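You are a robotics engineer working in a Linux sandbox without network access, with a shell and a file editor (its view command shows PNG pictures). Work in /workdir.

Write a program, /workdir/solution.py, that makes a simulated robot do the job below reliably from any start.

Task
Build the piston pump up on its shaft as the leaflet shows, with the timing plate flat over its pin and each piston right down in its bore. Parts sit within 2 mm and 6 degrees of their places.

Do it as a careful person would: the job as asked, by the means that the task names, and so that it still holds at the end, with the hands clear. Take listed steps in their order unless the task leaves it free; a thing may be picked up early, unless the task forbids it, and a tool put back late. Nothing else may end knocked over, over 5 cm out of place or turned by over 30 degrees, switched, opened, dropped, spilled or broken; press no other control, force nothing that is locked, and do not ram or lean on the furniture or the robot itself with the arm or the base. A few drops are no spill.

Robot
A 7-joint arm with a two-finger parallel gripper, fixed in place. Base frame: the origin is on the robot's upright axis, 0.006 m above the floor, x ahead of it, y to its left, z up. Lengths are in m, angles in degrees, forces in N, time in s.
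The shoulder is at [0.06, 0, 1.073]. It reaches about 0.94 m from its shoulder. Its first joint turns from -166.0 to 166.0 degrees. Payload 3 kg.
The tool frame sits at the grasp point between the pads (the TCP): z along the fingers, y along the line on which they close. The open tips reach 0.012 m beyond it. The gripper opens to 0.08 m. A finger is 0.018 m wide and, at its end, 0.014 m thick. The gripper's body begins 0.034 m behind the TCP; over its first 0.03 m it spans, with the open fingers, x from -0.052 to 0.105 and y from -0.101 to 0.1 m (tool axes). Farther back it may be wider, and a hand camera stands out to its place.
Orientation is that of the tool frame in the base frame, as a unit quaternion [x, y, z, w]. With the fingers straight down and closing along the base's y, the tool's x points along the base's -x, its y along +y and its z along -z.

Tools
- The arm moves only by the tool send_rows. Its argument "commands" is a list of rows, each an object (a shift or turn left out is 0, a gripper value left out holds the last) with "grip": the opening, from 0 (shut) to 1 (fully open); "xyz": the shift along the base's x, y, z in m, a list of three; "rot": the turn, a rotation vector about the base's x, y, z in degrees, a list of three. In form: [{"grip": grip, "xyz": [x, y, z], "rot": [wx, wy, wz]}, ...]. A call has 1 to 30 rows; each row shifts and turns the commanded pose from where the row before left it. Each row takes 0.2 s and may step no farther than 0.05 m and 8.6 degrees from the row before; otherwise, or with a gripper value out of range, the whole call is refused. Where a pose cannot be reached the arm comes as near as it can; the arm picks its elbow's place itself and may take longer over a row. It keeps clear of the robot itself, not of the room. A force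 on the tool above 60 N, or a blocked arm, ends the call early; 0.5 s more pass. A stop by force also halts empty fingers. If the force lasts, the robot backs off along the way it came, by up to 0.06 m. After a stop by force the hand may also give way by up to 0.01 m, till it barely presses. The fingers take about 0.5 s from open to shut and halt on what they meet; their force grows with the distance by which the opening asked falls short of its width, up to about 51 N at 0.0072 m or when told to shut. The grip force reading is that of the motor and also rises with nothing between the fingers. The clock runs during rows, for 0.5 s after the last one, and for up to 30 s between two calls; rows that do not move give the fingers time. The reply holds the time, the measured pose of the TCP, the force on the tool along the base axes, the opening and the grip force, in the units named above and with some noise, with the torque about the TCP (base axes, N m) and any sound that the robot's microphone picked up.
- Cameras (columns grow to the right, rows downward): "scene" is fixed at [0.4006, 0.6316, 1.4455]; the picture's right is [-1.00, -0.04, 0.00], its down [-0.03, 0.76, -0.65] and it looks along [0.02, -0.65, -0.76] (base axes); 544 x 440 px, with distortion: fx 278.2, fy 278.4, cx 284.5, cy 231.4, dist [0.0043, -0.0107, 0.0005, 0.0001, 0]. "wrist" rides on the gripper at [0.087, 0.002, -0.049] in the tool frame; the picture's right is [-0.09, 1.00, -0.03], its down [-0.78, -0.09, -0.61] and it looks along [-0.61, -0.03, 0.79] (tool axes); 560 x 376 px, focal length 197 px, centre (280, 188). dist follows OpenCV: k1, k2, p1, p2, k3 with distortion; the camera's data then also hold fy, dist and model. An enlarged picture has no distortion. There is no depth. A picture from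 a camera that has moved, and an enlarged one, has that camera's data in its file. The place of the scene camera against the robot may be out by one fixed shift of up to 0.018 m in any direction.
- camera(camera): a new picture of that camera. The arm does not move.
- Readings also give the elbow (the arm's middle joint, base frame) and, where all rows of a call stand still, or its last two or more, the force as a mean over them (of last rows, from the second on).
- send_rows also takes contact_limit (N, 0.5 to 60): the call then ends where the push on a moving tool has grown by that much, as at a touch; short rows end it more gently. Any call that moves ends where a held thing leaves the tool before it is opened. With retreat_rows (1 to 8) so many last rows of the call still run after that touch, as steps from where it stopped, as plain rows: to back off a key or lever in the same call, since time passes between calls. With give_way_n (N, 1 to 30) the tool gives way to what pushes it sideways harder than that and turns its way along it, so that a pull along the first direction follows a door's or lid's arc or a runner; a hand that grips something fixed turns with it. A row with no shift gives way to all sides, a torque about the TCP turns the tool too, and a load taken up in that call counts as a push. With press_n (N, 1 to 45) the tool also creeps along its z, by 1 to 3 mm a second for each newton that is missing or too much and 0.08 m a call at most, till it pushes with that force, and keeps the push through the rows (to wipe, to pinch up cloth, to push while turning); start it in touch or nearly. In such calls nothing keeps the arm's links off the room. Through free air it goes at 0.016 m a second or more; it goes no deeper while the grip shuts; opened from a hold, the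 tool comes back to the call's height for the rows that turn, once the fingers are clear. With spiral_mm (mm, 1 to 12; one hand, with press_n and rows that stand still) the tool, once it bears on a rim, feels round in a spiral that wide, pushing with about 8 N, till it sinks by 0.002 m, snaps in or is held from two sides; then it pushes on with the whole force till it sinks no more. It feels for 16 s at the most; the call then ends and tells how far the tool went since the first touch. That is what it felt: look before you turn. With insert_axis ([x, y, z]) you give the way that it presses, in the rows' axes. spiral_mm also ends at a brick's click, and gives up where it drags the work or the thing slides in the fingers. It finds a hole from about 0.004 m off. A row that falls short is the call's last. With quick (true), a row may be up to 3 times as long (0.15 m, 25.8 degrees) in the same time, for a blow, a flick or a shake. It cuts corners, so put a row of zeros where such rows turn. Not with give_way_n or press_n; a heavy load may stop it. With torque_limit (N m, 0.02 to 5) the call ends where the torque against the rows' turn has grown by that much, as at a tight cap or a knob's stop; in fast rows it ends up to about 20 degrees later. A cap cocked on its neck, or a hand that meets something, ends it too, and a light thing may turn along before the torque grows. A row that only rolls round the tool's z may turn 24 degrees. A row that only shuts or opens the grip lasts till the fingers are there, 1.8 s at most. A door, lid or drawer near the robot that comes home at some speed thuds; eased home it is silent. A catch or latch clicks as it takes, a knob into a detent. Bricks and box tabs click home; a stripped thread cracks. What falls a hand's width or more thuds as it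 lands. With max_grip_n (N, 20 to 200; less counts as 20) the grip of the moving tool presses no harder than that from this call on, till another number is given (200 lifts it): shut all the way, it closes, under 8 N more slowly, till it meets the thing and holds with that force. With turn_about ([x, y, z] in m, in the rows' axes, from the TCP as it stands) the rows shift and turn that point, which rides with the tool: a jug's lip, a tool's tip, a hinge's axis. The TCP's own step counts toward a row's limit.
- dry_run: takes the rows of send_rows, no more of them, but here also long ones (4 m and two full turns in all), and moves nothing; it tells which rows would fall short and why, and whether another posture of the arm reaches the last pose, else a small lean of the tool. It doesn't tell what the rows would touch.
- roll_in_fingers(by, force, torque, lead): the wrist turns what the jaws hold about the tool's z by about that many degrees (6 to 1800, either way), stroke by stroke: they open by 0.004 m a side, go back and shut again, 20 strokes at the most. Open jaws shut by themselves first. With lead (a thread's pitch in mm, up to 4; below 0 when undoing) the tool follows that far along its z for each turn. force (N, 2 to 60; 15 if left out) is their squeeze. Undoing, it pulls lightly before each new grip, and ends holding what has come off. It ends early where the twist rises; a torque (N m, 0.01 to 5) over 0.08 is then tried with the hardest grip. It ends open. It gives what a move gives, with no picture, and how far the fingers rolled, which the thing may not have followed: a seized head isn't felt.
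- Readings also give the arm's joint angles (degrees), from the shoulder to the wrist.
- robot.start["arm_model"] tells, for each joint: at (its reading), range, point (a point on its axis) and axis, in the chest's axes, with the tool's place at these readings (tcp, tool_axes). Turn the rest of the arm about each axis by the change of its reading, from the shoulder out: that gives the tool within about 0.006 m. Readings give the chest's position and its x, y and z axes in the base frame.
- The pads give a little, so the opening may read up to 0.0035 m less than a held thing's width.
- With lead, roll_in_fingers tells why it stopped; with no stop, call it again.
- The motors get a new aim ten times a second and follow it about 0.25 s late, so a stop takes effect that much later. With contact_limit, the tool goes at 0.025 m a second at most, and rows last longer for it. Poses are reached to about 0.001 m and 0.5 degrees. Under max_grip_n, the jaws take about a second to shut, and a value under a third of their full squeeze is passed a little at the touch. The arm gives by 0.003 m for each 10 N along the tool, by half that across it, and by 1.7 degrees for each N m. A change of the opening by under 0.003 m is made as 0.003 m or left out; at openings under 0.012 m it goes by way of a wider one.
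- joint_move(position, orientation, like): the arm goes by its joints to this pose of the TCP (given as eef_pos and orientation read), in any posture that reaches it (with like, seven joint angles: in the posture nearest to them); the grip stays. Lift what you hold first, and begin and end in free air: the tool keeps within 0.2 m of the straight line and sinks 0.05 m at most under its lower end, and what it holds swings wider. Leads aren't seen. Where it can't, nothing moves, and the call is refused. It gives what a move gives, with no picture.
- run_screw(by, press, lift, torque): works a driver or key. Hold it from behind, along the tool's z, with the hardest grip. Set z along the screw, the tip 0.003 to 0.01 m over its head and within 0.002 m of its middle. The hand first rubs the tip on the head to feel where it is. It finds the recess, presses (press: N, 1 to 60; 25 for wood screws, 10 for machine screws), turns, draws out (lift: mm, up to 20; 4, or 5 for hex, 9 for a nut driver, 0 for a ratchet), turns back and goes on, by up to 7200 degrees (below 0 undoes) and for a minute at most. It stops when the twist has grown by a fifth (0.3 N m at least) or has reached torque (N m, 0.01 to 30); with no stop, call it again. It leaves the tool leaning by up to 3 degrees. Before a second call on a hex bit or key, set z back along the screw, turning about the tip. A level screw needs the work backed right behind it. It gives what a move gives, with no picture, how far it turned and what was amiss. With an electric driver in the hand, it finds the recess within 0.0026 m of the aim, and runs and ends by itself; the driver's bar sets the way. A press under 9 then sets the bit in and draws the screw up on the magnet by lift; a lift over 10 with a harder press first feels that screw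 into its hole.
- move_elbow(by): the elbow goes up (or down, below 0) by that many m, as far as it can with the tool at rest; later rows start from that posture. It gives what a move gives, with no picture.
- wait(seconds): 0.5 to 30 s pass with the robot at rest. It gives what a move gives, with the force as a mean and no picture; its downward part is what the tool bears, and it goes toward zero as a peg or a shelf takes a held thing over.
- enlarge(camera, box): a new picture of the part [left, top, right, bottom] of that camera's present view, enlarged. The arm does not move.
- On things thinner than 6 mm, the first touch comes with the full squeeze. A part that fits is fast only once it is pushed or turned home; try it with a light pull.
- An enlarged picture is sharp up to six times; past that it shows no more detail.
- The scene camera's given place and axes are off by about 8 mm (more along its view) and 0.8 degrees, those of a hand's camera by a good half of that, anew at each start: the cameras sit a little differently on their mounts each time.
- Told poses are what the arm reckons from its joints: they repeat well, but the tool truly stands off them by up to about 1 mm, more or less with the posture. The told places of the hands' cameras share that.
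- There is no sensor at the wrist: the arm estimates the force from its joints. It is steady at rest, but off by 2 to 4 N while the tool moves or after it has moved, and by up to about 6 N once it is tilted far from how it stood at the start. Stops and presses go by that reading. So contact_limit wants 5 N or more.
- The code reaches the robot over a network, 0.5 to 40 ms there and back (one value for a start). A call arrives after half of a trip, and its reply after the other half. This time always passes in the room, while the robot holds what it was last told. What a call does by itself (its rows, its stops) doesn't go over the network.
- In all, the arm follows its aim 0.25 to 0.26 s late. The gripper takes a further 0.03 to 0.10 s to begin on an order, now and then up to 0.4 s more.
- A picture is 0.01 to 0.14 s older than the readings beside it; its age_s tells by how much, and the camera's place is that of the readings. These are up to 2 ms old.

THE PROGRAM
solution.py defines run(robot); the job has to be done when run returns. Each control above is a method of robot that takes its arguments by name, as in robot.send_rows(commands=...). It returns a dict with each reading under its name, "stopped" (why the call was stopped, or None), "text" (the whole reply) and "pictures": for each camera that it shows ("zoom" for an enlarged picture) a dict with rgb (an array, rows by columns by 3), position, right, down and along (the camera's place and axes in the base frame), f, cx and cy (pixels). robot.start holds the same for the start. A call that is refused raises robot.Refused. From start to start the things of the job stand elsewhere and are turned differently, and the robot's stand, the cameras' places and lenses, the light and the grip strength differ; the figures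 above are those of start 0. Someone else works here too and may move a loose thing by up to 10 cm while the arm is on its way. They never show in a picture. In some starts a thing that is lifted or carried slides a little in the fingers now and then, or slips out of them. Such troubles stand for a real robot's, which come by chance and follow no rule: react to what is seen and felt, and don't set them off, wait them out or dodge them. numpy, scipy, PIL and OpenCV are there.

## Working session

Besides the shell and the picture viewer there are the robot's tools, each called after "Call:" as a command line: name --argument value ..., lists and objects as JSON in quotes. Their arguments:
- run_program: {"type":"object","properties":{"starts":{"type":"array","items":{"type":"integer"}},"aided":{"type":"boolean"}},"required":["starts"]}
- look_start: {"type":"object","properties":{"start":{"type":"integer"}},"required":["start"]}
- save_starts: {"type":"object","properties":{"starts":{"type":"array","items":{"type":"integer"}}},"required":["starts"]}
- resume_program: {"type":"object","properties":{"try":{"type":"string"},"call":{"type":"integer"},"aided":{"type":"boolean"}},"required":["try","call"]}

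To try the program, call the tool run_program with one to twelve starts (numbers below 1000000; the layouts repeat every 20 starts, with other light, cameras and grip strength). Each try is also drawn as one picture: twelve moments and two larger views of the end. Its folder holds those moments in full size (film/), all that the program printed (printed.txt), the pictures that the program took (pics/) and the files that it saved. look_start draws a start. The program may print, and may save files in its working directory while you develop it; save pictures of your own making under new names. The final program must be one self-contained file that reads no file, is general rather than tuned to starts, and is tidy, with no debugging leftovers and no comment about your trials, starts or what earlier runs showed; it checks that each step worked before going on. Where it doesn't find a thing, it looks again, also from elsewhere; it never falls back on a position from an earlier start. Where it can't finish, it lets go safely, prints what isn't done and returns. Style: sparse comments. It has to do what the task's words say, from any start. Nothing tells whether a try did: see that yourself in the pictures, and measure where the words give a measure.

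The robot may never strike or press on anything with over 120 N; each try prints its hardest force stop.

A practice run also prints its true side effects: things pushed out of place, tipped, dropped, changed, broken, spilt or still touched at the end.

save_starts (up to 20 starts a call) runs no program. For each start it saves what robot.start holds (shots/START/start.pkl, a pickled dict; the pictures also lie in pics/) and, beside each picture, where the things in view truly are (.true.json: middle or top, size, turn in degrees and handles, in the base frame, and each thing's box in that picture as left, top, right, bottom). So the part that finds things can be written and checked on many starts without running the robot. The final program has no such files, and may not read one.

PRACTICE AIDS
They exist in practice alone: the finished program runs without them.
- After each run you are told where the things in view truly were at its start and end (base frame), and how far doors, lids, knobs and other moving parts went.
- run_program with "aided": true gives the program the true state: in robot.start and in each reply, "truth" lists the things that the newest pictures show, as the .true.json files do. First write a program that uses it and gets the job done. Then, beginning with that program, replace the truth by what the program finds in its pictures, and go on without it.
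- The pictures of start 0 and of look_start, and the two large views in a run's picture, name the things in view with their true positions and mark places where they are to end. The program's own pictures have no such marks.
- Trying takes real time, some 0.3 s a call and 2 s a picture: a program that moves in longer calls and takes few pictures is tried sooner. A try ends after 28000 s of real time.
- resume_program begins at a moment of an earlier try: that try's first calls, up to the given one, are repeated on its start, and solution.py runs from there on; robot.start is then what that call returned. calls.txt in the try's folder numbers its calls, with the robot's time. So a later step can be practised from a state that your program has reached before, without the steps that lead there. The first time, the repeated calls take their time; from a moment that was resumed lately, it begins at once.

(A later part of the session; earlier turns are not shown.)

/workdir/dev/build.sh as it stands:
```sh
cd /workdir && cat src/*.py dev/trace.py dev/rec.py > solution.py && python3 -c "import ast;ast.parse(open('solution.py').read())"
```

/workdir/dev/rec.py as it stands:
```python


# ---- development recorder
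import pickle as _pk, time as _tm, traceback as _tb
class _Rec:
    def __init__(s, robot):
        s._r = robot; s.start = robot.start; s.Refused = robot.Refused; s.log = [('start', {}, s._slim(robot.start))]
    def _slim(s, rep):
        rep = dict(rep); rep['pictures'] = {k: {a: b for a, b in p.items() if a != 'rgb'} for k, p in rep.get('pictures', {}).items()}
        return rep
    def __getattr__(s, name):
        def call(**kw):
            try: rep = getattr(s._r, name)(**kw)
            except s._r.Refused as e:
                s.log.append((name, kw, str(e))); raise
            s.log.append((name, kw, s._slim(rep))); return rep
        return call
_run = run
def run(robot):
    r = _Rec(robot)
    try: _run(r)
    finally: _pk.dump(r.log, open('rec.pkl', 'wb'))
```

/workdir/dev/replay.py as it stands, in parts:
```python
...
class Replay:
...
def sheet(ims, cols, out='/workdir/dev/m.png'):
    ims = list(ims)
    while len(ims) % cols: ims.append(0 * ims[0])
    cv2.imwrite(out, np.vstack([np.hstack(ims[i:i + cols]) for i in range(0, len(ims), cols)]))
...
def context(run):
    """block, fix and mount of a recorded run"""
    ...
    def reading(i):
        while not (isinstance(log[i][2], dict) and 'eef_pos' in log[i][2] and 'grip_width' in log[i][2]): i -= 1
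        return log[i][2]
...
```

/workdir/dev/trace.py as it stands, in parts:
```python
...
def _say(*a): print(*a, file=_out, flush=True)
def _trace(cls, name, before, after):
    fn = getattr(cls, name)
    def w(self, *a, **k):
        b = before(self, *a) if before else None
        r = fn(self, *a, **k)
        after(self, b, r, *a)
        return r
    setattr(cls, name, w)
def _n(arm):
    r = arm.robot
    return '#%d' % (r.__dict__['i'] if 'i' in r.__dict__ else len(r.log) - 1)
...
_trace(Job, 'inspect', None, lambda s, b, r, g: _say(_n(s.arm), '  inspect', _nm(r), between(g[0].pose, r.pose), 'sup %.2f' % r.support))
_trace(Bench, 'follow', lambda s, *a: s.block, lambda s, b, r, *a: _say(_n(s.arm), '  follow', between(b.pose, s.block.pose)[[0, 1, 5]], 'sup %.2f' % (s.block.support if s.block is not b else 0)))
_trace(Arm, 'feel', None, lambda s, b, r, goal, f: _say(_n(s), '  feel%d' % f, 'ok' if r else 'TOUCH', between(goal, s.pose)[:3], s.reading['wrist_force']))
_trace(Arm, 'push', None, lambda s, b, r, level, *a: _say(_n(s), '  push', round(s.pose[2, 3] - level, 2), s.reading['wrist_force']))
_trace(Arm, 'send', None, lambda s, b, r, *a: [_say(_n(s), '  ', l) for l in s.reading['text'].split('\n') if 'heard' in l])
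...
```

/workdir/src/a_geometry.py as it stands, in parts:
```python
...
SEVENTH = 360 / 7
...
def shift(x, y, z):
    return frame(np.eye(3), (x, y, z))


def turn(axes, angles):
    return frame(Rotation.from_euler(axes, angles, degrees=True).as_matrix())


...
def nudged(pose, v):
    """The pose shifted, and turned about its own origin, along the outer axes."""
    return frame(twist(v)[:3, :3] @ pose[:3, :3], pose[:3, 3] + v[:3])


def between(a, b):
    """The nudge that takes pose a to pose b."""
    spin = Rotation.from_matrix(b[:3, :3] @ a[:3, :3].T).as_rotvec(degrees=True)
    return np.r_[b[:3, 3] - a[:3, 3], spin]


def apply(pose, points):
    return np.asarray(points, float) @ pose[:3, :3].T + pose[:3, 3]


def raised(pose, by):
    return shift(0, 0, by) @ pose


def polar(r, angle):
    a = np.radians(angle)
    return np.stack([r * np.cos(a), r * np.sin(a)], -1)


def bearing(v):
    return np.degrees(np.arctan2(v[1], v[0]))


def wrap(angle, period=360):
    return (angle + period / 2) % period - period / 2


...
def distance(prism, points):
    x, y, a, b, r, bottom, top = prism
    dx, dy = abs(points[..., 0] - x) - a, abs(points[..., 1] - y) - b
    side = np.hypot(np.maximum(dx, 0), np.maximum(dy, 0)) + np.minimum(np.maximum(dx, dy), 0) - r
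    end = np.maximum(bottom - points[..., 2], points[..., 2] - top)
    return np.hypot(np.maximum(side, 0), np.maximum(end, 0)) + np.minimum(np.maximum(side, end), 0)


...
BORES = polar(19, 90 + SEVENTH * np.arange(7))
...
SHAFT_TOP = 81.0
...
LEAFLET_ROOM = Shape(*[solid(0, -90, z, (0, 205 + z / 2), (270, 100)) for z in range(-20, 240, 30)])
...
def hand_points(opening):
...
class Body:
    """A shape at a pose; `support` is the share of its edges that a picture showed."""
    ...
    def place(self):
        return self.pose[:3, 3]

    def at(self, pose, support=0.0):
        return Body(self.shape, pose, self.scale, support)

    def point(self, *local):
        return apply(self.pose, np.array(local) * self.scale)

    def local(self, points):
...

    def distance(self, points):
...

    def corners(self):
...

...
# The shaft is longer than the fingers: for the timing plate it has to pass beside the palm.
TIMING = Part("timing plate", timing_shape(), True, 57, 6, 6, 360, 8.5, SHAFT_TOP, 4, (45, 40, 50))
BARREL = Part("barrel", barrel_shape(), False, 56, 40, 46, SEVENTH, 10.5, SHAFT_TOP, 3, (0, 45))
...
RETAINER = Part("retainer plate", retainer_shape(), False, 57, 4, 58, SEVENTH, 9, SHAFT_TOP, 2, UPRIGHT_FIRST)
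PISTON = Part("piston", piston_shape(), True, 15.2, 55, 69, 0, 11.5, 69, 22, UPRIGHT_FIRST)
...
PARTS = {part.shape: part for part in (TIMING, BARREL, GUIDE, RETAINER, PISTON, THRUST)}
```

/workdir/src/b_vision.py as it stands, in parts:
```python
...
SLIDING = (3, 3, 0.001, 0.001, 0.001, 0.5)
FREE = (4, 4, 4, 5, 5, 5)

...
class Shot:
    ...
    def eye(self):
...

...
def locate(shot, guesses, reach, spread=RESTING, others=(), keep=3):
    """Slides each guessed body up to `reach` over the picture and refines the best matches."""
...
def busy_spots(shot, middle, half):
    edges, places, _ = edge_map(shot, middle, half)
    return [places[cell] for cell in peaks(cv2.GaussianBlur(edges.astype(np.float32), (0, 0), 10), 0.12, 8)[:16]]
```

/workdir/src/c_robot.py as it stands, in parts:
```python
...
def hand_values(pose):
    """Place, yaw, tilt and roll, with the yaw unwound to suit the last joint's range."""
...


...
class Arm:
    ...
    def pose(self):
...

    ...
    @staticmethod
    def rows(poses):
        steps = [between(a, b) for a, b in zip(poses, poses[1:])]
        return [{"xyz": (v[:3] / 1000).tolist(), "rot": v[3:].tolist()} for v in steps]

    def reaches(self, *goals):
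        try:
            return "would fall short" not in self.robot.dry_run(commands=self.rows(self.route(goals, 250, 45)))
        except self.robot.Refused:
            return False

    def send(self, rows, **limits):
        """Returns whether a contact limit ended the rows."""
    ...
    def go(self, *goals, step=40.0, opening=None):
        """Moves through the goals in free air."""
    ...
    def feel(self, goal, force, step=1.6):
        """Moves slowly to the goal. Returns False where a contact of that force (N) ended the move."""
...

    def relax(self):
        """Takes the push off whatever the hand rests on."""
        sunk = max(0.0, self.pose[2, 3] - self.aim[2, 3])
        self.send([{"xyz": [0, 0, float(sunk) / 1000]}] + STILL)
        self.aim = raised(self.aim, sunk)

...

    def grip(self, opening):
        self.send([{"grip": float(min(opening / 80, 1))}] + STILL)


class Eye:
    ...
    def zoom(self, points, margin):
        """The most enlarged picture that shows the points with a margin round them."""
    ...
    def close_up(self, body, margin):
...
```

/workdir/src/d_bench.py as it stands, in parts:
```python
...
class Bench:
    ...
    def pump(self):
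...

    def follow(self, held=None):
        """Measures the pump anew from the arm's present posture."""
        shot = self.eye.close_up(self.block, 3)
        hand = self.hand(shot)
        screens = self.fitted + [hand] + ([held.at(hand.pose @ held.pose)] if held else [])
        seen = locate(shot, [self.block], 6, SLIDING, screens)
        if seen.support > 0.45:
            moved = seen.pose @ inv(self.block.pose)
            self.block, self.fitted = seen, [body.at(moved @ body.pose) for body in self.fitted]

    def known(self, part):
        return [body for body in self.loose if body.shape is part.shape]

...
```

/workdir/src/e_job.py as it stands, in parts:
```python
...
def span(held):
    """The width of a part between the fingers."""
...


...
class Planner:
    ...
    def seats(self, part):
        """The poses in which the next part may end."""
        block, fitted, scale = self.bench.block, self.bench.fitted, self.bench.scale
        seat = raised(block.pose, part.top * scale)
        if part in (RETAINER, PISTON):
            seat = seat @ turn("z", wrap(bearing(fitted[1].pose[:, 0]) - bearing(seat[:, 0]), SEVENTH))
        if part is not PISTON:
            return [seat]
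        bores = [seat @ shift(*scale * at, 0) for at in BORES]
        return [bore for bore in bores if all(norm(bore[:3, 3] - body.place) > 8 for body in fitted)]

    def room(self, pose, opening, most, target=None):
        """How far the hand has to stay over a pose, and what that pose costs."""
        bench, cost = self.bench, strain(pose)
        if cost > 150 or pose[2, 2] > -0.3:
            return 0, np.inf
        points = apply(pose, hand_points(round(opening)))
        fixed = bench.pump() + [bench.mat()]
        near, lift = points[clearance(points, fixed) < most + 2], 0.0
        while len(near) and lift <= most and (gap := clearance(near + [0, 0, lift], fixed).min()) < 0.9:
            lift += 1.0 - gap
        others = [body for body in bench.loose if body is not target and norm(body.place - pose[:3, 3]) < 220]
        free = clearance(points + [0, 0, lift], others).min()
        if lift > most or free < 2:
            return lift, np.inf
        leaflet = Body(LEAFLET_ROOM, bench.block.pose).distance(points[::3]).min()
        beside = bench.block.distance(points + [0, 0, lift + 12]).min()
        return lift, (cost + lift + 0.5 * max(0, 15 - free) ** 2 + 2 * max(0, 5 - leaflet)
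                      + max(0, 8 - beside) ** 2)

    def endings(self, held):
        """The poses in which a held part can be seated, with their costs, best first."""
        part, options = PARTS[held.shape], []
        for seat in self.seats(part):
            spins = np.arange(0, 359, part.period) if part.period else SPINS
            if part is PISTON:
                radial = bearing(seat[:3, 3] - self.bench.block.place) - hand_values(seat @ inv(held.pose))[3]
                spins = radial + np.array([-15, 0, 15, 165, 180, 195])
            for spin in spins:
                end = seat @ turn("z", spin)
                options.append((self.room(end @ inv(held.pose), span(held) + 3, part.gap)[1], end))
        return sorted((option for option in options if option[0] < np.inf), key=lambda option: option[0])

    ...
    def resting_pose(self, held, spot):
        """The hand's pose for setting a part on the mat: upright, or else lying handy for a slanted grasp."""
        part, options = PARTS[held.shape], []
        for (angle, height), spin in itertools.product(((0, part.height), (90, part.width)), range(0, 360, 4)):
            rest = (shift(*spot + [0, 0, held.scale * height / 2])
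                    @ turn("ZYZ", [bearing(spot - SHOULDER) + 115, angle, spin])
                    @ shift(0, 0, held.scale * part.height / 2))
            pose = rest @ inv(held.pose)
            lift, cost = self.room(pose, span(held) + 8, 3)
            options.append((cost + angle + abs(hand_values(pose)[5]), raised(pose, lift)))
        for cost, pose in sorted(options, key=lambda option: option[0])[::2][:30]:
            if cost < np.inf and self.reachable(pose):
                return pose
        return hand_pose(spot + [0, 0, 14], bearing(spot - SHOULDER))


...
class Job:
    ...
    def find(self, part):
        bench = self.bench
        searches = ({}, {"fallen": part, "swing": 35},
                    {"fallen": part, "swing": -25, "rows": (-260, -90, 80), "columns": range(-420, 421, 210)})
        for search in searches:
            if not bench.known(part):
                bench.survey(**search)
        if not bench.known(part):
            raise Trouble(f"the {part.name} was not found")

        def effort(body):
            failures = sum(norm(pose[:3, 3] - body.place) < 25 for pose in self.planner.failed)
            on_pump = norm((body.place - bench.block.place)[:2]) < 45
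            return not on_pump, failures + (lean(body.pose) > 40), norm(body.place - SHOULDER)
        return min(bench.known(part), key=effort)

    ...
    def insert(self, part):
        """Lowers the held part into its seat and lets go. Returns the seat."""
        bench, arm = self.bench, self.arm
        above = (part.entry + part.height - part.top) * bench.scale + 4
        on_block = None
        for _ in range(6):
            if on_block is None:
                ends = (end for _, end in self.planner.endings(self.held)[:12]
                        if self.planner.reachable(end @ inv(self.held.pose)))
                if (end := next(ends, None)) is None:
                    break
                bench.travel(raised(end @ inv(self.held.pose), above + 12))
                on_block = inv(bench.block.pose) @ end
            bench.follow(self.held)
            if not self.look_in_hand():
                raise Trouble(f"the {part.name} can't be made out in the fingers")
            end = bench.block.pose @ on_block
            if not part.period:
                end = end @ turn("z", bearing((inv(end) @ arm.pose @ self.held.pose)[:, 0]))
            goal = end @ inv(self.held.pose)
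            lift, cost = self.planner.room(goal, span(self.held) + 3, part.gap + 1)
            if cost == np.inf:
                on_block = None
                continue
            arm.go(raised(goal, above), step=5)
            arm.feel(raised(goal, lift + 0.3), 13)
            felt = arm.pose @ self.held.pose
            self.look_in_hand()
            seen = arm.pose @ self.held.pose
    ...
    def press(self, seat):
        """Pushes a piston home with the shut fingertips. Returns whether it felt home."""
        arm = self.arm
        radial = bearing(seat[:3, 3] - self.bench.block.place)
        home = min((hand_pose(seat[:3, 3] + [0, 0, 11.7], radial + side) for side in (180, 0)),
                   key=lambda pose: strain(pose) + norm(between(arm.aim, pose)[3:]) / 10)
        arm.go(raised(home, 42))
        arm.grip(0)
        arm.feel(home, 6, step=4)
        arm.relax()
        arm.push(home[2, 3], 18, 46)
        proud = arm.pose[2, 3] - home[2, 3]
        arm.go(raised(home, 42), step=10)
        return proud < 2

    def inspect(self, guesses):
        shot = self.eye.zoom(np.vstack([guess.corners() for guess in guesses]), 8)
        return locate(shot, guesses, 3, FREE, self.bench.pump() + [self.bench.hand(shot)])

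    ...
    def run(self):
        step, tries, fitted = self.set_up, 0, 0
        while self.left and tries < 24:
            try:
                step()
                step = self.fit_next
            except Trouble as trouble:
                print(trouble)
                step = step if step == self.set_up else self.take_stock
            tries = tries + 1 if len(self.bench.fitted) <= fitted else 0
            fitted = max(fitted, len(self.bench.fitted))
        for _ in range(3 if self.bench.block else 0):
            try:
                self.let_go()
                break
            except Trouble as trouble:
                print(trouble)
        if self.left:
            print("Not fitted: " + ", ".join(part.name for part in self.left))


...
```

View /workdir/dev/m.png

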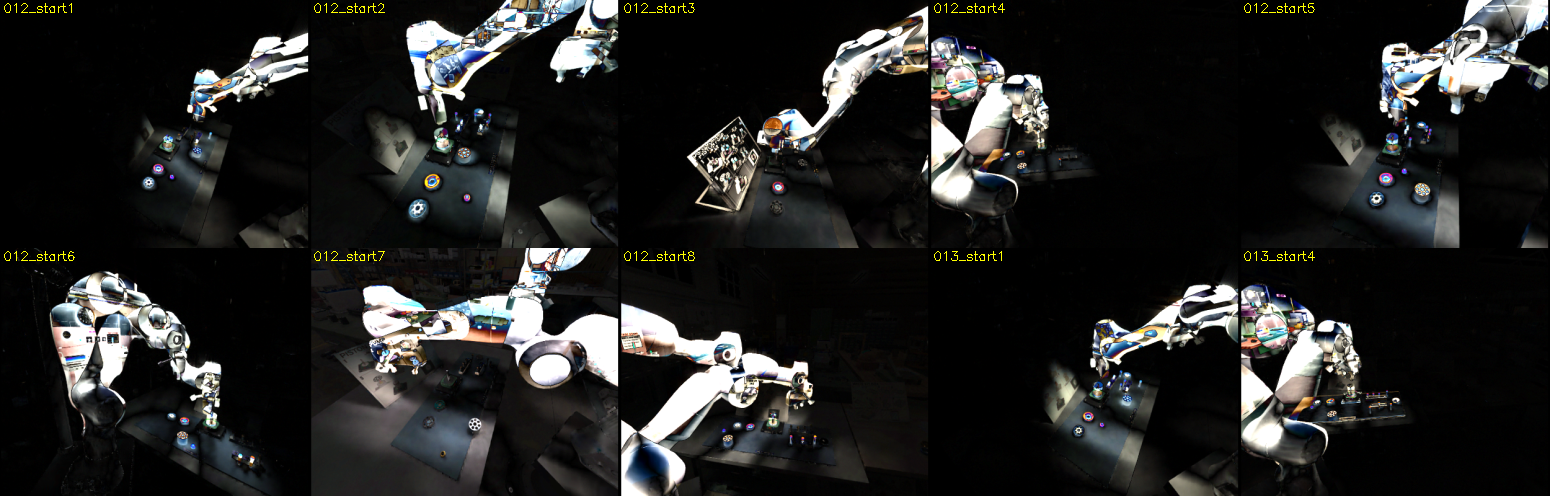

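```bash
cd /workdir && head -20 runs/012_start3/trace.txt | cut -c1-200; cat > dev/t5.py <<'E'
exec(open('/workdir/dev/replay.py').read())
for run,hi in (('012_start3',200),('013_start3',90)):
  log,block,shot,hand=context(run)
  for i,(n,kw,r) in enumerate(log[:hi]):
    if n=='send_rows' and isinstance(r,dict) and abs(hand_values(hand(i).pose)[4])>20:
        p=apply(hand(i).pose,hand_points(60)); d=Body(LEAFLET_ROOM,block.pose).distance(p); k=d.argmin()
        if d[k]<40: print(run,i,r['time'],round(d[k]),hand_points(60)[k].round(),(block.local(p[k])*block.scale).round(),'wrist',(block.local(hand(i).point(0,0,-207))*block.scale).round(),hand_values(hand(i).pose)[3:5].round(),r['wrist_force'])
fs=sorted(glob.glob('runs/012_start3/film/*')); print([os.path.basename(f) for f in fs])
sheet([cv2.resize(cv2.imread(f)[120:350,130:430],None,fx=1.25,fy=1.25) for f in fs[4:]],4)
E
python3 dev/t5.py
```

```text
block [575.15 301.3  791.63] 117.72 0.9952 [ 0.92 -5.38  2.66  0.14 -0.12  0.07]
#39 survey [('thru', 0.69), ('pist', 0.64), ('pist', 0.6), ('pist', 0.54), ('barr', 0.63), ('pist', 0.57), ('pist', 0.55), ('pist', 0.55), ('timi', 0.59), ('reta', 0.51)]
#47   down ok [-1.34 -0.93  0.95] [2.0, 1.3, 1.6]
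#51 PICKED timing plate sup 0.00 w 55.4 [434. 376. 799.  26.  45.  -0.]
#53   in hand [-0.27 -0.41 -0.27 -0.11  0.45 -0.28] sup 0.72 w 55.4
#54   follow [ 0.11 -0.29  0.5 ] sup 0.51
#57   down ok [-0.19  0.12  4.34] [2.7, 3.0, 6.5]
#59   in hand [-0.02  0.02 -0.02  0.04  0.47  0.12] sup 0.72 w 55.4
#60   follow [ 0.07  0.19 -0.4 ] sup 0.49
#63   down ok [-0.57 -0.23  4.34] [2.4, 2.3, 7.8]
#65   in hand [-0.01 -0.01 -0.   -0.03  0.25 -0.07] sup 0.72 w 55.4
#66   follow [-0.01 -0.11 -0.3 ] sup 0.48
#69   down ok [-0.59 -0.27  4.34] [1.9, 0.6, 8.5]
#71   in hand [-0.01 -0.   -0.01 -0.08  0.24 -0.01] sup 0.71 w 55.4
#72   follow [-0.15  0.03 -0.16] sup 0.47
#75   down ok [-0.38 -0.35  4.34] [0.5, 2.1, 7.3]
#77   in hand [-0.02 -0.01 -0.02 -0.12  0.16 -0.19] sup 0.70 w 55.4
#78   follow [-0.04 -0.11  0.64] sup 0.46
#81   down ok [-0.45 -0.06  4.45] [1.4, 1.4, 5.8]
012_start3 44 49.5 3 [  9. -44.  12.] [ 89. 107.   3.] wrist [128. -55. 151.] [26. 45.] [1.2, 1.8, 1.3]
012_start3 46 50.7 3 [  9. -44.  12.] [ 89. 107.  -5.] wrist [128. -55. 144.] [26. 45.] [1.2, 1.2, 1.5]
012_start3 47 52.8 -5 [  0. -30.  12.] [102. 101. -25.] wrist [128. -54. 130.] [26. 45.] [2.0, 1.3, 1.6]
012_start3 48 53.9 -5 [  0. -30.  12.] [102. 101. -25.] wrist [128. -54. 130.] [26. 45.] [2.0, 1.4, 1.6]
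012_start3 49 55.2 -5 [  0. -30.  12.] [102. 101. -25.] wrist [128. -54. 130.] [26. 45.] [2.0, 1.4, 1.6]
012_start3 50 56.5 -5 [  0. -30.  12.] [102. 101. -25.] wrist [128. -54. 130.] [26. 45.] [2.0, 1.2, 1.6]
012_start3 51 58.4 3 [  9. -44.  12.] [ 89. 107.   6.] wrist [128. -55. 154.] [26. 45.] [0.3, 1.3, -0.2]
012_start3 56 71.8 24 [-22. 103. -56.] [  9. 118.  79.] wrist [132.  60. 203.] [141.  44.] [1.4, 1.8, -1.1]
012_start3 57 76.9 10 [-22. 103. -50.] [  6. 115.  42.] wrist [133.  59. 169.] [141.  45.] [2.7, 3.0, 6.5]
012_start3 62 89.3 25 [-22. 103. -56.] [  8. 117.  80.] wrist [130.  59. 205.] [141.  44.] [1.0, 1.1, -0.9]
012_start3 63 94.4 10 [-22. 103. -50.] [  6. 115.  43.] wrist [132.  57. 171.] [141.  44.] [2.4, 2.3, 7.8]
012_start3 68 106.8 24 [-22. 103. -56.] [  9. 118.  80.] wrist [131.  58. 205.] [141.  44.] [0.5, 1.0, -1.7]
012_start3 69 111.9 10 [-22. 103. -50.] [  6. 115.  43.] wrist [132.  57. 170.] [141.  44.] [1.9, 0.6, 8.5]
012_start3 74 124.3 25 [-22. 103. -56.] [  9. 117.  80.] wrist [130.  57. 205.] [141.  43.] [0.8, 0.2, -2.1]
012_start3 75 129.4 10 [-22. 103. -50.] [  6. 115.  43.] wrist [131.  57. 172.] [140.  44.] [0.5, 2.1, 7.3]
012_start3 80 141.8 25 [-22. 103. -56.] [  9. 117.  80.] wrist [129.  58. 206.] [141.  43.] [0.7, 0.0, -2.1]
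012_start3 81 146.9 10 [-22. 103. -50.] [  6. 115.  43.] wrist [130.  58. 172.] [141.  43.] [1.4, 1.4, 5.8]
013_start3 45 51.1 19 [ -45.   45. -200.] [-90. 140. 111.] wrist [-70.  91. 148.] [16. 45.] [0.6, 1.2, 1.8]
013_start3 47 52.3 16 [ -45.   45. -200.] [-90. 139. 103.] wrist [-70.  90. 140.] [16. 45.] [1.9, 1.9, 1.7]
013_start3 48 54.4 12 [ -45.   45. -187.] [-95. 131.  78.] wrist [-70.  90. 124.] [16. 45.] [1.5, 1.6, 1.4]
013_start3 49 55.5 12 [ -45.   45. -187.] [-95. 131.  78.] wrist [-70.  90. 124.] [16. 45.] [1.4, 1.6, 1.4]
013_start3 50 56.8 12 [ -45.   45. -187.] [-95. 131.  78.] wrist [-70.  90. 124.] [16. 45.] [1.3, 1.6, 1.4]
013_start3 51 58.1 12 [ -45.   45. -187.] [-94. 131.  78.] wrist [-69.  90. 124.] [16. 45.] [1.4, 1.4, 1.4]
013_start3 52 59.6 20 [ -45.   45. -200.] [-90. 138. 110.] wrist [-70.  90. 147.] [16. 45.] [0.3, 2.1, -2.1]
013_start3 53 60.7 19 [ -45.   45. -200.] [-89. 138. 110.] wrist [-70.  90. 147.] [16. 45.] [0.3, 2.1, -2.0]
013_start3 81 116.2 22 [ -22.  103. -105.] [  7. 137. 113.] wrist [116.  92. 200.] [ 1. 45.] [0.2, 1.1, 2.1]
013_start3 82 121.3 6 [ -22.  103. -100.] [  4. 135.  72.] wrist [116.  92. 164.] [ 1. 45.] [1.9, 1.0, 1.2]
013_start3 84 122.5 6 [ -22.  103. -100.] [  4. 135.  73.] wrist [116.  92. 164.] [ 1. 45.] [1.5, 1.0, 1.3]
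013_start3 85 123.8 6 [ -22.  103. -100.] [  4. 135.  73.] wrist [116.  92. 164.] [ 1. 45.] [1.4, 1.0, 2.3]
['00_0s.png', '01_13s.png', '02_26s.png', '03_39s.png', '04_53s.png', '05_64s.png', '06_83s.png', '07_94s.png', '08_107s.png', '09_124s.png', '10_142s.png', '11_155s.png']
```

View /workdir/dev/m.png

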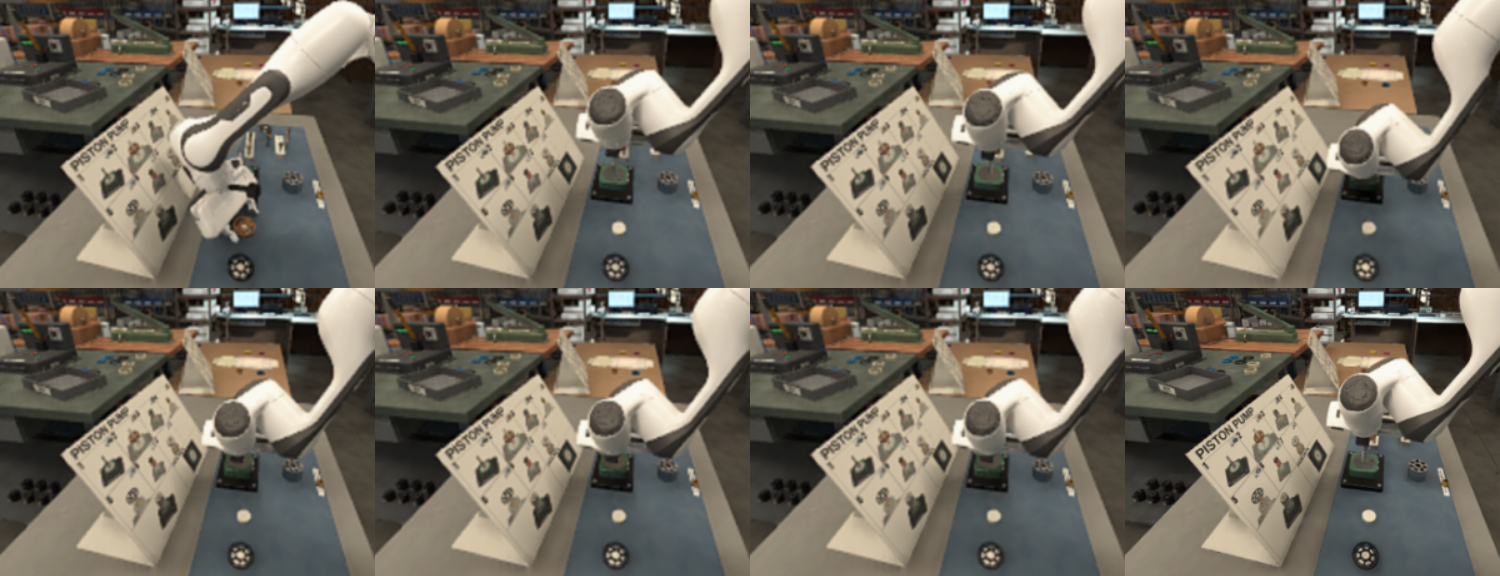

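```bash
cd /workdir && cat > dev/edit.py <<'E'
def sub(path, old, new):
    s = open('/workdir/' + path).read()
    assert s.count(old) == 1, (path, s.count(old), old)
    open('/workdir/' + path, 'w').write(s.replace(old, new))
def cut(path, first, last, new):
    s = open('/workdir/' + path).read()
    assert s.count(first) == 1, (path, s.count(first), first)
    a = s.index(first); b = s.index(last, a + 1)
    open('/workdir/' + path, 'w').write(s[:a] + new + s[b:])
E
python3 - <<'E'
exec(open('/workdir/dev/edit.py').read())
R='src/c_robot.py'
cut(R,'    def rows(poses):','    def reaches','''    def rows(poses):
        """The arm counts shifts in tenths of a millimetre: rounding the places keeps the sum true."""
        return [{"xyz": ((b[:3, 3].round(1) - a[:3, 3].round(1)) / 1000).tolist(), "rot": between(a, b)[3:].tolist()}
                for a, b in zip(poses, poses[1:])]

''')
cut(R,'    def relax(self):','    def grip','''    def step(self, goal):
        self.send(self.rows([self.aim, goal]))
        self.aim = goal

    def relax(self):
        """Takes the push off whatever the hand rests on."""
        sunk = self.pose[2, 3] - self.aim[2, 3]
        if sunk > 1.3:
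            self.step(raised(self.aim, min(sunk - 0.5, 40)))

    def push(self, level, most):
        """Bears down till it meets a solid stop near `level`, or with the most force (N).

        The arm bends aside under the load, so each step steers it back into line.
        """
        rest, line, sliding = np.array(self.reading["wrist_force"]), self.pose, 0.0
        for _ in range(40):
            force, height = self.reading["wrist_force"] - rest, self.pose[2, 3] - level
            if (sunk := line[2, 3] - self.pose[2, 3]) > 0.6:
                line, sliding = raised(line, -sunk), force[2]
            if force[2] > most or height < -4 or (height < 1.5 and force[2] > sliding + 8):
                break
            line = shift(*0.1 * (force - np.clip(force, -4, 4))[:2], 0) @ line
            steer = 0.8 * between(self.pose, line)
            self.step(nudged(self.aim, np.r_[steer[:2] + 0.1 * force[:2], -2, steer[3:]]))
        return self.pose

''')
J='src/e_job.py'
cut(J,'        arm.feel(home, 6, step=4)','    def inspect','''        arm.feel(home, 6, step=4)
        lowest = arm.push(home[2, 3], 52)
        arm.go(lowest, raised(home, 42), step=8)
        return lowest[2, 3] - home[2, 3] < 2

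''')
cut(J,'        block, fitted, scale = self.bench.block','    def room','''        bench = self.bench
        seat = raised(bench.block.pose, part.top * bench.scale)
        if part in (RETAINER, PISTON):
            holes = bench.fitted[bench.holed()].pose
            seat = raised(holes, seat[2, 3] - holes[2, 3])
        if part is RETAINER:
            seat[:2, 3] = bench.block.place[:2]
        if part is not PISTON:
            return [seat]
        bores = [seat @ shift(*bench.scale * at, 0) for at in BORES]
        return [bore for bore in bores if all(norm(bore[:3, 3] - body.place) > 8 for body in bench.fitted)]

''')
sub(J,'def endings(self, held):','def endings(self, held, slack=0):')
sub(J,'span(held) + 3, part.gap)[1], end))','span(held) + 3, part.gap + slack)[1], end))')
sub(J,'self.planner.endings(self.held)[:12]','self.planner.endings(self.held, 1.5)[:12]')
sub(J,'part.gap + 1)','part.gap + 2)')
sub(J,'span(held) + 8, 3)','span(held) + 8, 8)')
sub(J,'''        on_block = None
        for _ in range(6):
            if on_block is None:''','''        end = None
        for aside in ((0, 0), (0, 0), *polar(0.8, np.arange(0, 360, 90))):
            if end is None:''')
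sub(J,'''                on_block = inv(bench.block.pose) @ end
            bench.follow(self.held)
''','''            before = self.planner.seats(part)[0]
            bench.follow(self.held)
''')
sub(J,'''            end = bench.block.pose @ on_block
''','''            end = self.planner.seats(part)[0] @ inv(before) @ end
''')
sub(J,'''            goal = end @ inv(self.held.pose)
''','''            goal = shift(*aside, 0) @ end @ inv(self.held.pose)
''')
sub(J,'''                on_block = None
                continue''','''                end = None
                continue''')
sub(J,'tries < 24','tries < 16')
G='src/a_geometry.py'
sub(G,'360, 8.5, SHAFT_TOP, 4,','360, 7.5, SHAFT_TOP, 3.5,')
B='src/d_bench.py'
cut(B,'    def follow(self, held=None):','    def known','''    def holed(self):
        """Which of the fitted parts is the top one with holes for the pistons."""
        return max((i for i, body in enumerate(self.fitted) if PARTS[body.shape].period == SEVENTH), default=None)

    def follow(self, held=None):
        """Measures the pump anew from the arm's present posture; its holed parts have some play."""
        shot = self.eye.close_up(self.block, 3)
        hand = self.hand(shot)
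        screens = [hand] + ([held.at(hand.pose @ held.pose)] if held else [])
        seen = locate(shot, [self.block], 6, SLIDING, screens + self.fitted)
        if seen.support > 0.45:
            moved = seen.pose @ inv(self.block.pose)
            self.block, self.fitted = seen, [body.at(moved @ body.pose) for body in self.fitted]
        if top := self.holed():
            holed = self.fitted[top]
            guesses = [holed.at(holed.pose @ turn("z", a)) for a in (-3, 0, 3)]
            seen = locate(shot, guesses, 1, SWIVELLING, screens + [body for body in self.pump() if body is not holed])
            if seen.support > 0.42 and norm((seen.place - self.block.place)[:2]) < 1.8:
                moved = seen.pose @ inv(holed.pose)
                self.fitted[top:] = [body.at(moved @ body.pose, seen.support) for body in self.fitted[top:]]

''')
V='src/b_vision.py'
sub(V,'FREE = (4','SWIVELLING = (1, 1, 0.001, 0.001, 0.001, 3)\nFREE = (4')
sub(V,'[:20]]\n\n\n\n\n','[:20]]\n\n\n')
sub(V,'0.12, 8)[:16]]\n','0.12, 8)[:16]]\n\n\n')
T='dev/trace.py'
cut(T,"_trace(Bench, 'follow'","_trace(Arm, 'feel'","""_trace(Bench, 'follow', lambda s, *a: s.block, lambda s, b, r, *a: _say(_n(s.arm), '  follow', between(b.pose, s.block.pose)[[0, 1, 5]], 'sup %.2f' % (s.block.support if s.block is not b else 0), *([(s.fitted[s.holed()].place - s.block.place)[:2], '%.1f' % wrap(bearing(s.fitted[s.holed()].pose[:, 0]) - bearing(s.block.pose[:, 0]), SEVENTH), 'sup %.2f' % s.fitted[s.holed()].support] if s.holed() else [])))
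""")
sub(T,"round(s.pose[2, 3] - level, 2)","round(r[2, 3] - level, 2)")
E
grep -n "close_up(self.block, 3)" src/d_bench.py; sh dev/build.sh
```

```text
123:        shot = self.eye.close_up(self.block, 3)
```

```bash
cd /workdir && python3 - <<'E'
exec(open('/workdir/dev/edit.py').read())
sub('src/d_bench.py','shot = self.eye.close_up(self.block, 3)','shot = self.eye.zoom(np.vstack([body.corners() for body in self.pump()]), 3)')
E
sh dev/build.sh; cat > dev/sum.sh <<'E'
for r in "$@"; do echo "== $r: $(grep -c FITTED $r/trace.txt) fitted; pushes: $(grep ' push ' $r/trace.txt | sed 's/.*push \([-0-9.]*\) .*, \([-0-9.]*\)\]/\1@\2/' | tr '\n' ' ')"; grep "TROUBLE\|PUT DOWN\|heard" $r/trace.txt | cut -c1-110 | head -${N:-12}; done
E
```

```text
(no output)
```

Call:
run_program --starts '[4,8,9,10,11,12]'

```text
start 4: the program ran to its end; ended at 976 s after 741 calls; force stops 0; side effects: none; picture: runs/016_start4/film.png
truly, at the start (base frame, m): timing plate middle [0.365, 0.57, 0.766], turned 5.0 degrees; piston barrel middle [0.308, 0.385, 0.775], turned 62.0 degrees; retainer guide middle [0.241, 0.595, 0.762], turned 56.0 degrees; retainer plate middle [0.286, 0.625, 0.765], turned -24.0 degrees; thrust plate middle [0.742, 0.249, 0.767], turned -86.0 degrees; slipper piston middle [0.597, 0.415, 0.782], turned -35.0 degrees; slipper piston middle [0.633, 0.389, 0.782], turned -35.0 degrees; slipper piston middle [0.669, 0.364, 0.782], turned -35.0 degrees; slipper piston middle [0.737, 0.35, 0.782], turned 42.0 degrees; slipper piston middle [0.52, 0.265, 0.782], turned 1.0 degrees; slipper piston middle [0.593, 0.263, 0.782], turned -152.0 degrees; slipper piston middle [0.648, 0.198, 0.782], turned 71.0 degrees; piston pump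 board middle [0.458, 0.435, 0.761], turned -35.0 degrees; port block middle [0.506, 0.505, 0.815], turned -35.0 degrees
truly, at the end (base frame, m): piston barrel middle [0.507, 0.506, 0.821], turned 68.0 degrees; retainer plate middle [0.507, 0.506, 0.85], turned -35.0 degrees; thrust plate middle [0.742, 0.25, 0.767], turned -86.0 degrees; slipper piston middle [0.371, 0.376, 0.762], turned -93.0 degrees
the piston would not go in
stopped in row 9: the held thing left the tool; the commanded pose is now the measured one
the piston would not go in
the piston would not go in
the piston was not found
the piston is no longer where it was
the piston is no longer where it was
the piston is no longer where it was
the piston is no longer where it was
there is no way to take the piston
the piston is no longer where it was
the piston is no longer where it was
Not fitted: piston, thrust plate

start 8: the program ran to its end; ended at 537 s after 382 calls; force stops 0; side effects: none; picture: runs/016_start8/film.png
truly, at the start (base frame, m): timing plate middle [0.502, 0.464, 0.755], turned 2.0 degrees; piston barrel middle [0.333, 0.376, 0.764], turned 98.0 degrees; retainer guide middle [0.329, 0.511, 0.751], turned 175.0 degrees; retainer plate middle [0.425, 0.524, 0.754], turned -27.0 degrees; thrust plate middle [0.854, 0.114, 0.756], turned -38.0 degrees; slipper piston middle [0.728, 0.293, 0.771], turned -38.0 degrees; slipper piston middle [0.764, 0.265, 0.771], turned -38.0 degrees; slipper piston middle [0.799, 0.238, 0.771], turned -38.0 degrees; slipper piston middle [0.85, 0.236, 0.771], turned 21.0 degrees; slipper piston middle [0.673, 0.204, 0.771], turned 98.0 degrees; slipper piston middle [0.727, 0.158, 0.771], turned 90.0 degrees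; slipper piston middle [0.8, 0.135, 0.771], turned 166.0 degrees; piston pump board middle [0.589, 0.321, 0.75], turned -38.0 degrees
truly, at the end (base frame, m): timing plate middle [0.642, 0.389, 0.788], turned -38.0 degrees; piston barrel middle [0.642, 0.389, 0.81], turned 65.0 degrees; retainer plate middle [0.642, 0.389, 0.84], turned -38.0 degrees; thrust plate middle [0.642, 0.389, 0.856], turned -128.0 degrees; slipper piston middle [0.639, 0.371, 0.825], turned 115.0 degrees; port block middle [0.642, 0.389, 0.804], turned -38.0 degrees; piston pump board middle [0.589, 0.322, 0.75], turned -38.0 degrees; leaflet middle [0.67, 0.621, 0.869], turned -40.0 degrees

start 9: the program ran to its end; ended at 552 s after 400 calls; force stops 0; side effects: none; picture: runs/016_start9/film.png
truly, at the start (base frame, m): timing plate middle [0.607, 0.429, 0.754], turned -9.0 degrees; piston barrel middle [0.433, 0.476, 0.763], turned -33.0 degrees; retainer guide middle [0.622, 0.242, 0.75], turned -115.0 degrees; retainer plate middle [0.542, 0.505, 0.753], turned -38.0 degrees; thrust plate middle [0.886, -0.001, 0.755], turned -54.0 degrees; slipper piston middle [0.799, 0.212, 0.77], turned -49.0 degrees; slipper piston middle [0.829, 0.178, 0.77], turned -49.0 degrees; slipper piston middle [0.859, 0.143, 0.77], turned -49.0 degrees; slipper piston middle [0.889, 0.064, 0.77], turned -146.0 degrees; slipper piston middle [0.741, 0.112, 0.77], turned -146.0 degrees; slipper piston middle [0.771, 0.077, 0.77], turned -12.0 degrees; slipper piston middle [0.812, 0.007, 0.77], turned -154.0 degrees
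truly, at the end (base frame, m): timing plate middle [0.732, 0.327, 0.788], turned -50.0 degrees; piston barrel middle [0.732, 0.327, 0.811], turned -50.0 degrees; retainer plate middle [0.732, 0.327, 0.841], turned -50.0 degrees; thrust plate middle [0.732, 0.327, 0.858], turned -103.0 degrees; port block middle [0.732, 0.327, 0.805], turned -49.0 degrees; piston pump board middle [0.665, 0.269, 0.749], turned -49.0 degrees; leaflet middle [0.871, 0.491, 0.868], turned -53.0 degrees

start 10: the program ran to its end; ended at 526 s after 360 calls; force stops 0; side effects: none; picture: runs/016_start10/film.png
truly, at the start (base frame, m): timing plate middle [0.641, 0.372, 0.755], turned -17.0 degrees; piston barrel middle [0.598, 0.195, 0.763], turned -113.0 degrees; retainer guide middle [0.431, 0.451, 0.751], turned 52.0 degrees; retainer plate middle [0.59, 0.452, 0.754], turned -46.0 degrees; thrust plate middle [0.852, -0.062, 0.756], turned -57.0 degrees; slipper piston middle [0.794, 0.142, 0.77], turned -57.0 degrees; slipper piston middle [0.818, 0.106, 0.77], turned -57.0 degrees; slipper piston middle [0.842, 0.069, 0.77], turned -57.0 degrees; slipper piston middle [0.899, 0.013, 0.77], turned -132.0 degrees; slipper piston middle [0.675, 0.051, 0.77], turned -48.0 degrees; slipper piston middle [0.75, 0.019, 0.77], turned -63.0 degrees; slipper piston middle [0.807, -0.003, 0.77], turned -176.0 degrees; piston pump board middle [0.675, 0.213, 0.75], turned -57.0 degrees; port block middle [0.746, 0.259, 0.803], turned -57.0 degrees
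truly, at the end (base frame, m): timing plate middle [0.746, 0.259, 0.787], turned -57.0 degrees; piston barrel middle [0.746, 0.259, 0.809], turned -109.0 degrees; retainer plate middle [0.746, 0.259, 0.837], turned -57.0 degrees; thrust plate middle [0.745, 0.259, 0.853], turned -114.0 degrees; slipper piston middle [0.753, 0.242, 0.823], turned -87.0 degrees; slipper piston middle [0.737, 0.244, 0.823], turned 137.0 degrees; port block middle [0.746, 0.259, 0.803], turned -57.0 degrees; piston pump board middle [0.675, 0.213, 0.75], turned -57.0 degrees; leaflet middle [0.906, 0.378, 0.869], turned -62.0 degrees

start 11: the program ran to its end; ended at 670 s after 518 calls; force stops 0; side effects: none; picture: runs/016_start11/film.png
truly, at the start (base frame, m): timing plate middle [0.487, 0.412, 0.759], turned -15.0 degrees; piston barrel middle [0.443, 0.145, 0.767], turned 43.0 degrees; retainer guide middle [0.399, 0.306, 0.755], turned 169.0 degrees; retainer plate middle [0.431, 0.491, 0.758], turned -44.0 degrees; thrust plate middle [0.713, -0.034, 0.76], turned -66.0 degrees; slipper piston middle [0.653, 0.182, 0.775], turned -55.0 degrees; slipper piston middle [0.638, 0.112, 0.775], turned -60.0 degrees; slipper piston middle [0.704, 0.109, 0.775], turned -55.0 degrees; slipper piston middle [0.759, 0.06, 0.775], turned -171.0 degrees; slipper piston middle [0.578, 0.114, 0.775], turned -147.0 degrees; slipper piston middle [0.612, 0.054, 0.775], turned -99.0 degrees; slipper piston middle [0.619, -0.008, 0.775], turned 123.0 degrees; piston pump board middle [0.528, 0.251, 0.754], turned -55.0 degrees; port block middle [0.599, 0.3, 0.808], turned -55.0 degrees
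truly, at the end (base frame, m): timing plate middle [0.6, 0.3, 0.792], turned -55.0 degrees; piston barrel middle [0.599, 0.3, 0.814], turned 48.0 degrees; retainer plate middle [0.599, 0.3, 0.843], turned -55.0 degrees; thrust plate middle [0.6, 0.3, 0.859], turned -31.0 degrees; slipper piston middle [0.606, 0.283, 0.829], turned -6.0 degrees; slipper piston middle [0.581, 0.298, 0.829], turned 146.0 degrees; slipper piston middle [0.59, 0.284, 0.829], turned -88.0 degrees; port block middle [0.599, 0.3, 0.808], turned -55.0 degrees; piston pump board middle [0.529, 0.251, 0.754], turned -55.0 degrees; leaflet middle [0.817, 0.404, 0.873], turned -53.0 degrees
stopped in row 1: the held thing left the tool; the commanded pose is now the measured one
stopped in row 5: the held thing left the tool; the commanded pose is now the measured one

start 12: the program ran to its end; ended at 581 s after 471 calls; force stops 0; side effects: none; picture: runs/016_start12/film.png
truly, at the start (base frame, m): timing plate middle [0.403, 0.488, 0.762], turned -2.0 degrees; piston barrel middle [0.55, 0.126, 0.771], turned 94.0 degrees; retainer guide middle [0.391, 0.272, 0.758], turned 93.0 degrees; retainer plate middle [0.33, 0.553, 0.761], turned -31.0 degrees; thrust plate middle [0.733, 0.114, 0.763], turned -42.0 degrees; slipper piston middle [0.619, 0.301, 0.778], turned -42.0 degrees; slipper piston middle [0.652, 0.271, 0.778], turned -42.0 degrees; slipper piston middle [0.738, 0.246, 0.778], turned -80.0 degrees; slipper piston middle [0.754, 0.185, 0.778], turned 80.0 degrees; slipper piston middle [0.575, 0.196, 0.778], turned -29.0 degrees; slipper piston middle [0.608, 0.166, 0.778], turned 131.0 degrees; slipper piston middle [0.654, 0.087, 0.778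], turned -124.0 degrees
truly, at the end (base frame, m): timing plate middle [0.539, 0.404, 0.795], turned -42.0 degrees; piston barrel middle [0.539, 0.404, 0.818], turned 112.0 degrees; retainer plate middle [0.539, 0.405, 0.847], turned -43.0 degrees; thrust plate middle [0.539, 0.404, 0.864], turned -6.0 degrees; slipper piston middle [0.55, 0.389, 0.833], turned 21.0 degrees; slipper piston middle [0.534, 0.387, 0.833], turned 139.0 degrees; port block middle [0.539, 0.404, 0.812], turned -42.0 degrees; piston pump board middle [0.481, 0.34, 0.757], turned -42.0 degrees; leaflet middle [0.649, 0.638, 0.876], turned -58.0 degrees
```

```bash
cd /workdir; N=20 sh dev/sum.sh runs/016_*; for r in runs/016_*; do echo $r $(grep feel13 $r/trace.txt | sed 's/.*feel13 \([a-zA-Z]*\) \[\(.*\)\] \[.*/\2/' | awk '{printf "%.0f ",$3}'); done
```

```text
== runs/016_start10: 12 fitted; pushes: 0.14@13.8 0.04@13.6 -0.06@14.7 0.24@13.0 0.14@13.6 0.14@13.6 0.34@13.8 
== runs/016_start11: 12 fitted; pushes: 0.11@25.1 -0.09@33.0 0.01@28.9 0.11@29.1 0.01@24.8 -0.09@32.8 0.01@30.0 
#73 TROUBLE stopped in row 1: the held thing left the tool; the commanded pose is now the measured one [443. 1
#157 TROUBLE stopped in row 5: the held thing left the tool; the commanded pose is now the measured one [579. 
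== runs/016_start12: 12 fitted; pushes: 0.19@31.8 0.39@35.6 0.29@35.9 0.39@28.3 0.29@44.5 0.49@24.7 0.39@35.2 
== runs/016_start4: 10 fitted; pushes: 0.5@48.4 0.5@48.8 0.3@48.7 0.9@48.8 0.9@44.2 0.9@48.6 
#221 TROUBLE the piston would not go in [502. 523. 927. 106.   0.   0.]
#223 PUT DOWN
#224 TROUBLE stopped in row 9: the held thing left the tool; the commanded pose is now the measured one [396. 
#334 TROUBLE the piston would not go in [525. 504. 928.   7.  -0.  -0.]
#336 PUT DOWN
#514 TROUBLE the piston would not go in [492. 496. 927.  29.   0.  -0.]
#516 PUT DOWN
#683 TROUBLE the piston was not found [705. 221. 963.  30.  10.  -0.]
#691 TROUBLE the piston is no longer where it was [799.  -8. 964.  42.  10.   0.]
#699 TROUBLE the piston is no longer where it was [797. -70. 963.  37.  10.   0.]
#710 TROUBLE the piston is no longer where it was [829.  -3. 813. 160.  20.   0.]
#717 TROUBLE the piston is no longer where it was [862. -28. 816. 163.  20.   0.]
#721 TROUBLE there is no way to take the piston [795. -84. 963.  35.  10.  -0.]
#725 TROUBLE the piston is no longer where it was [ 792. -108.  964.   33.   10.    0.]
#733 TROUBLE the piston is no longer where it was [ 791. -118.  963.   32.   10.   -0.]
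== runs/016_start8: 12 fitted; pushes: 0.44@14.6 0.24@17.7 0.34@15.4 0.24@17.7 0.14@15.0 0.34@15.3 0.54@21.2 
== runs/016_start9: 12 fitted; pushes: 0.36@16.1 0.56@13.8 0.36@19.3 0.46@16.1 0.46@15.4 0.56@17.7 0.56@14.6 
runs/016_start10 0 -0 -0 -0 1 2 1 1 1 3 1 0
runs/016_start11 -1 0 31 0 -0 20 23 22 12 11 17 17 26 17 16 12 -0
runs/016_start12 0 -0 0 0 23 27 22 23 12 15 6 12 0
runs/016_start4 0 -0 1 -0 26 37 37 37 37 37 37 26 37 37 37 37 38 38 37 25 16 26 26 26 26 26 25 15 15
runs/016_start8 -0 -0 0 -0 3 3 2 2 2 2 5 -0
runs/016_start9 -0 0 -0 -0 2 4 4 3 3 3 3 0
```

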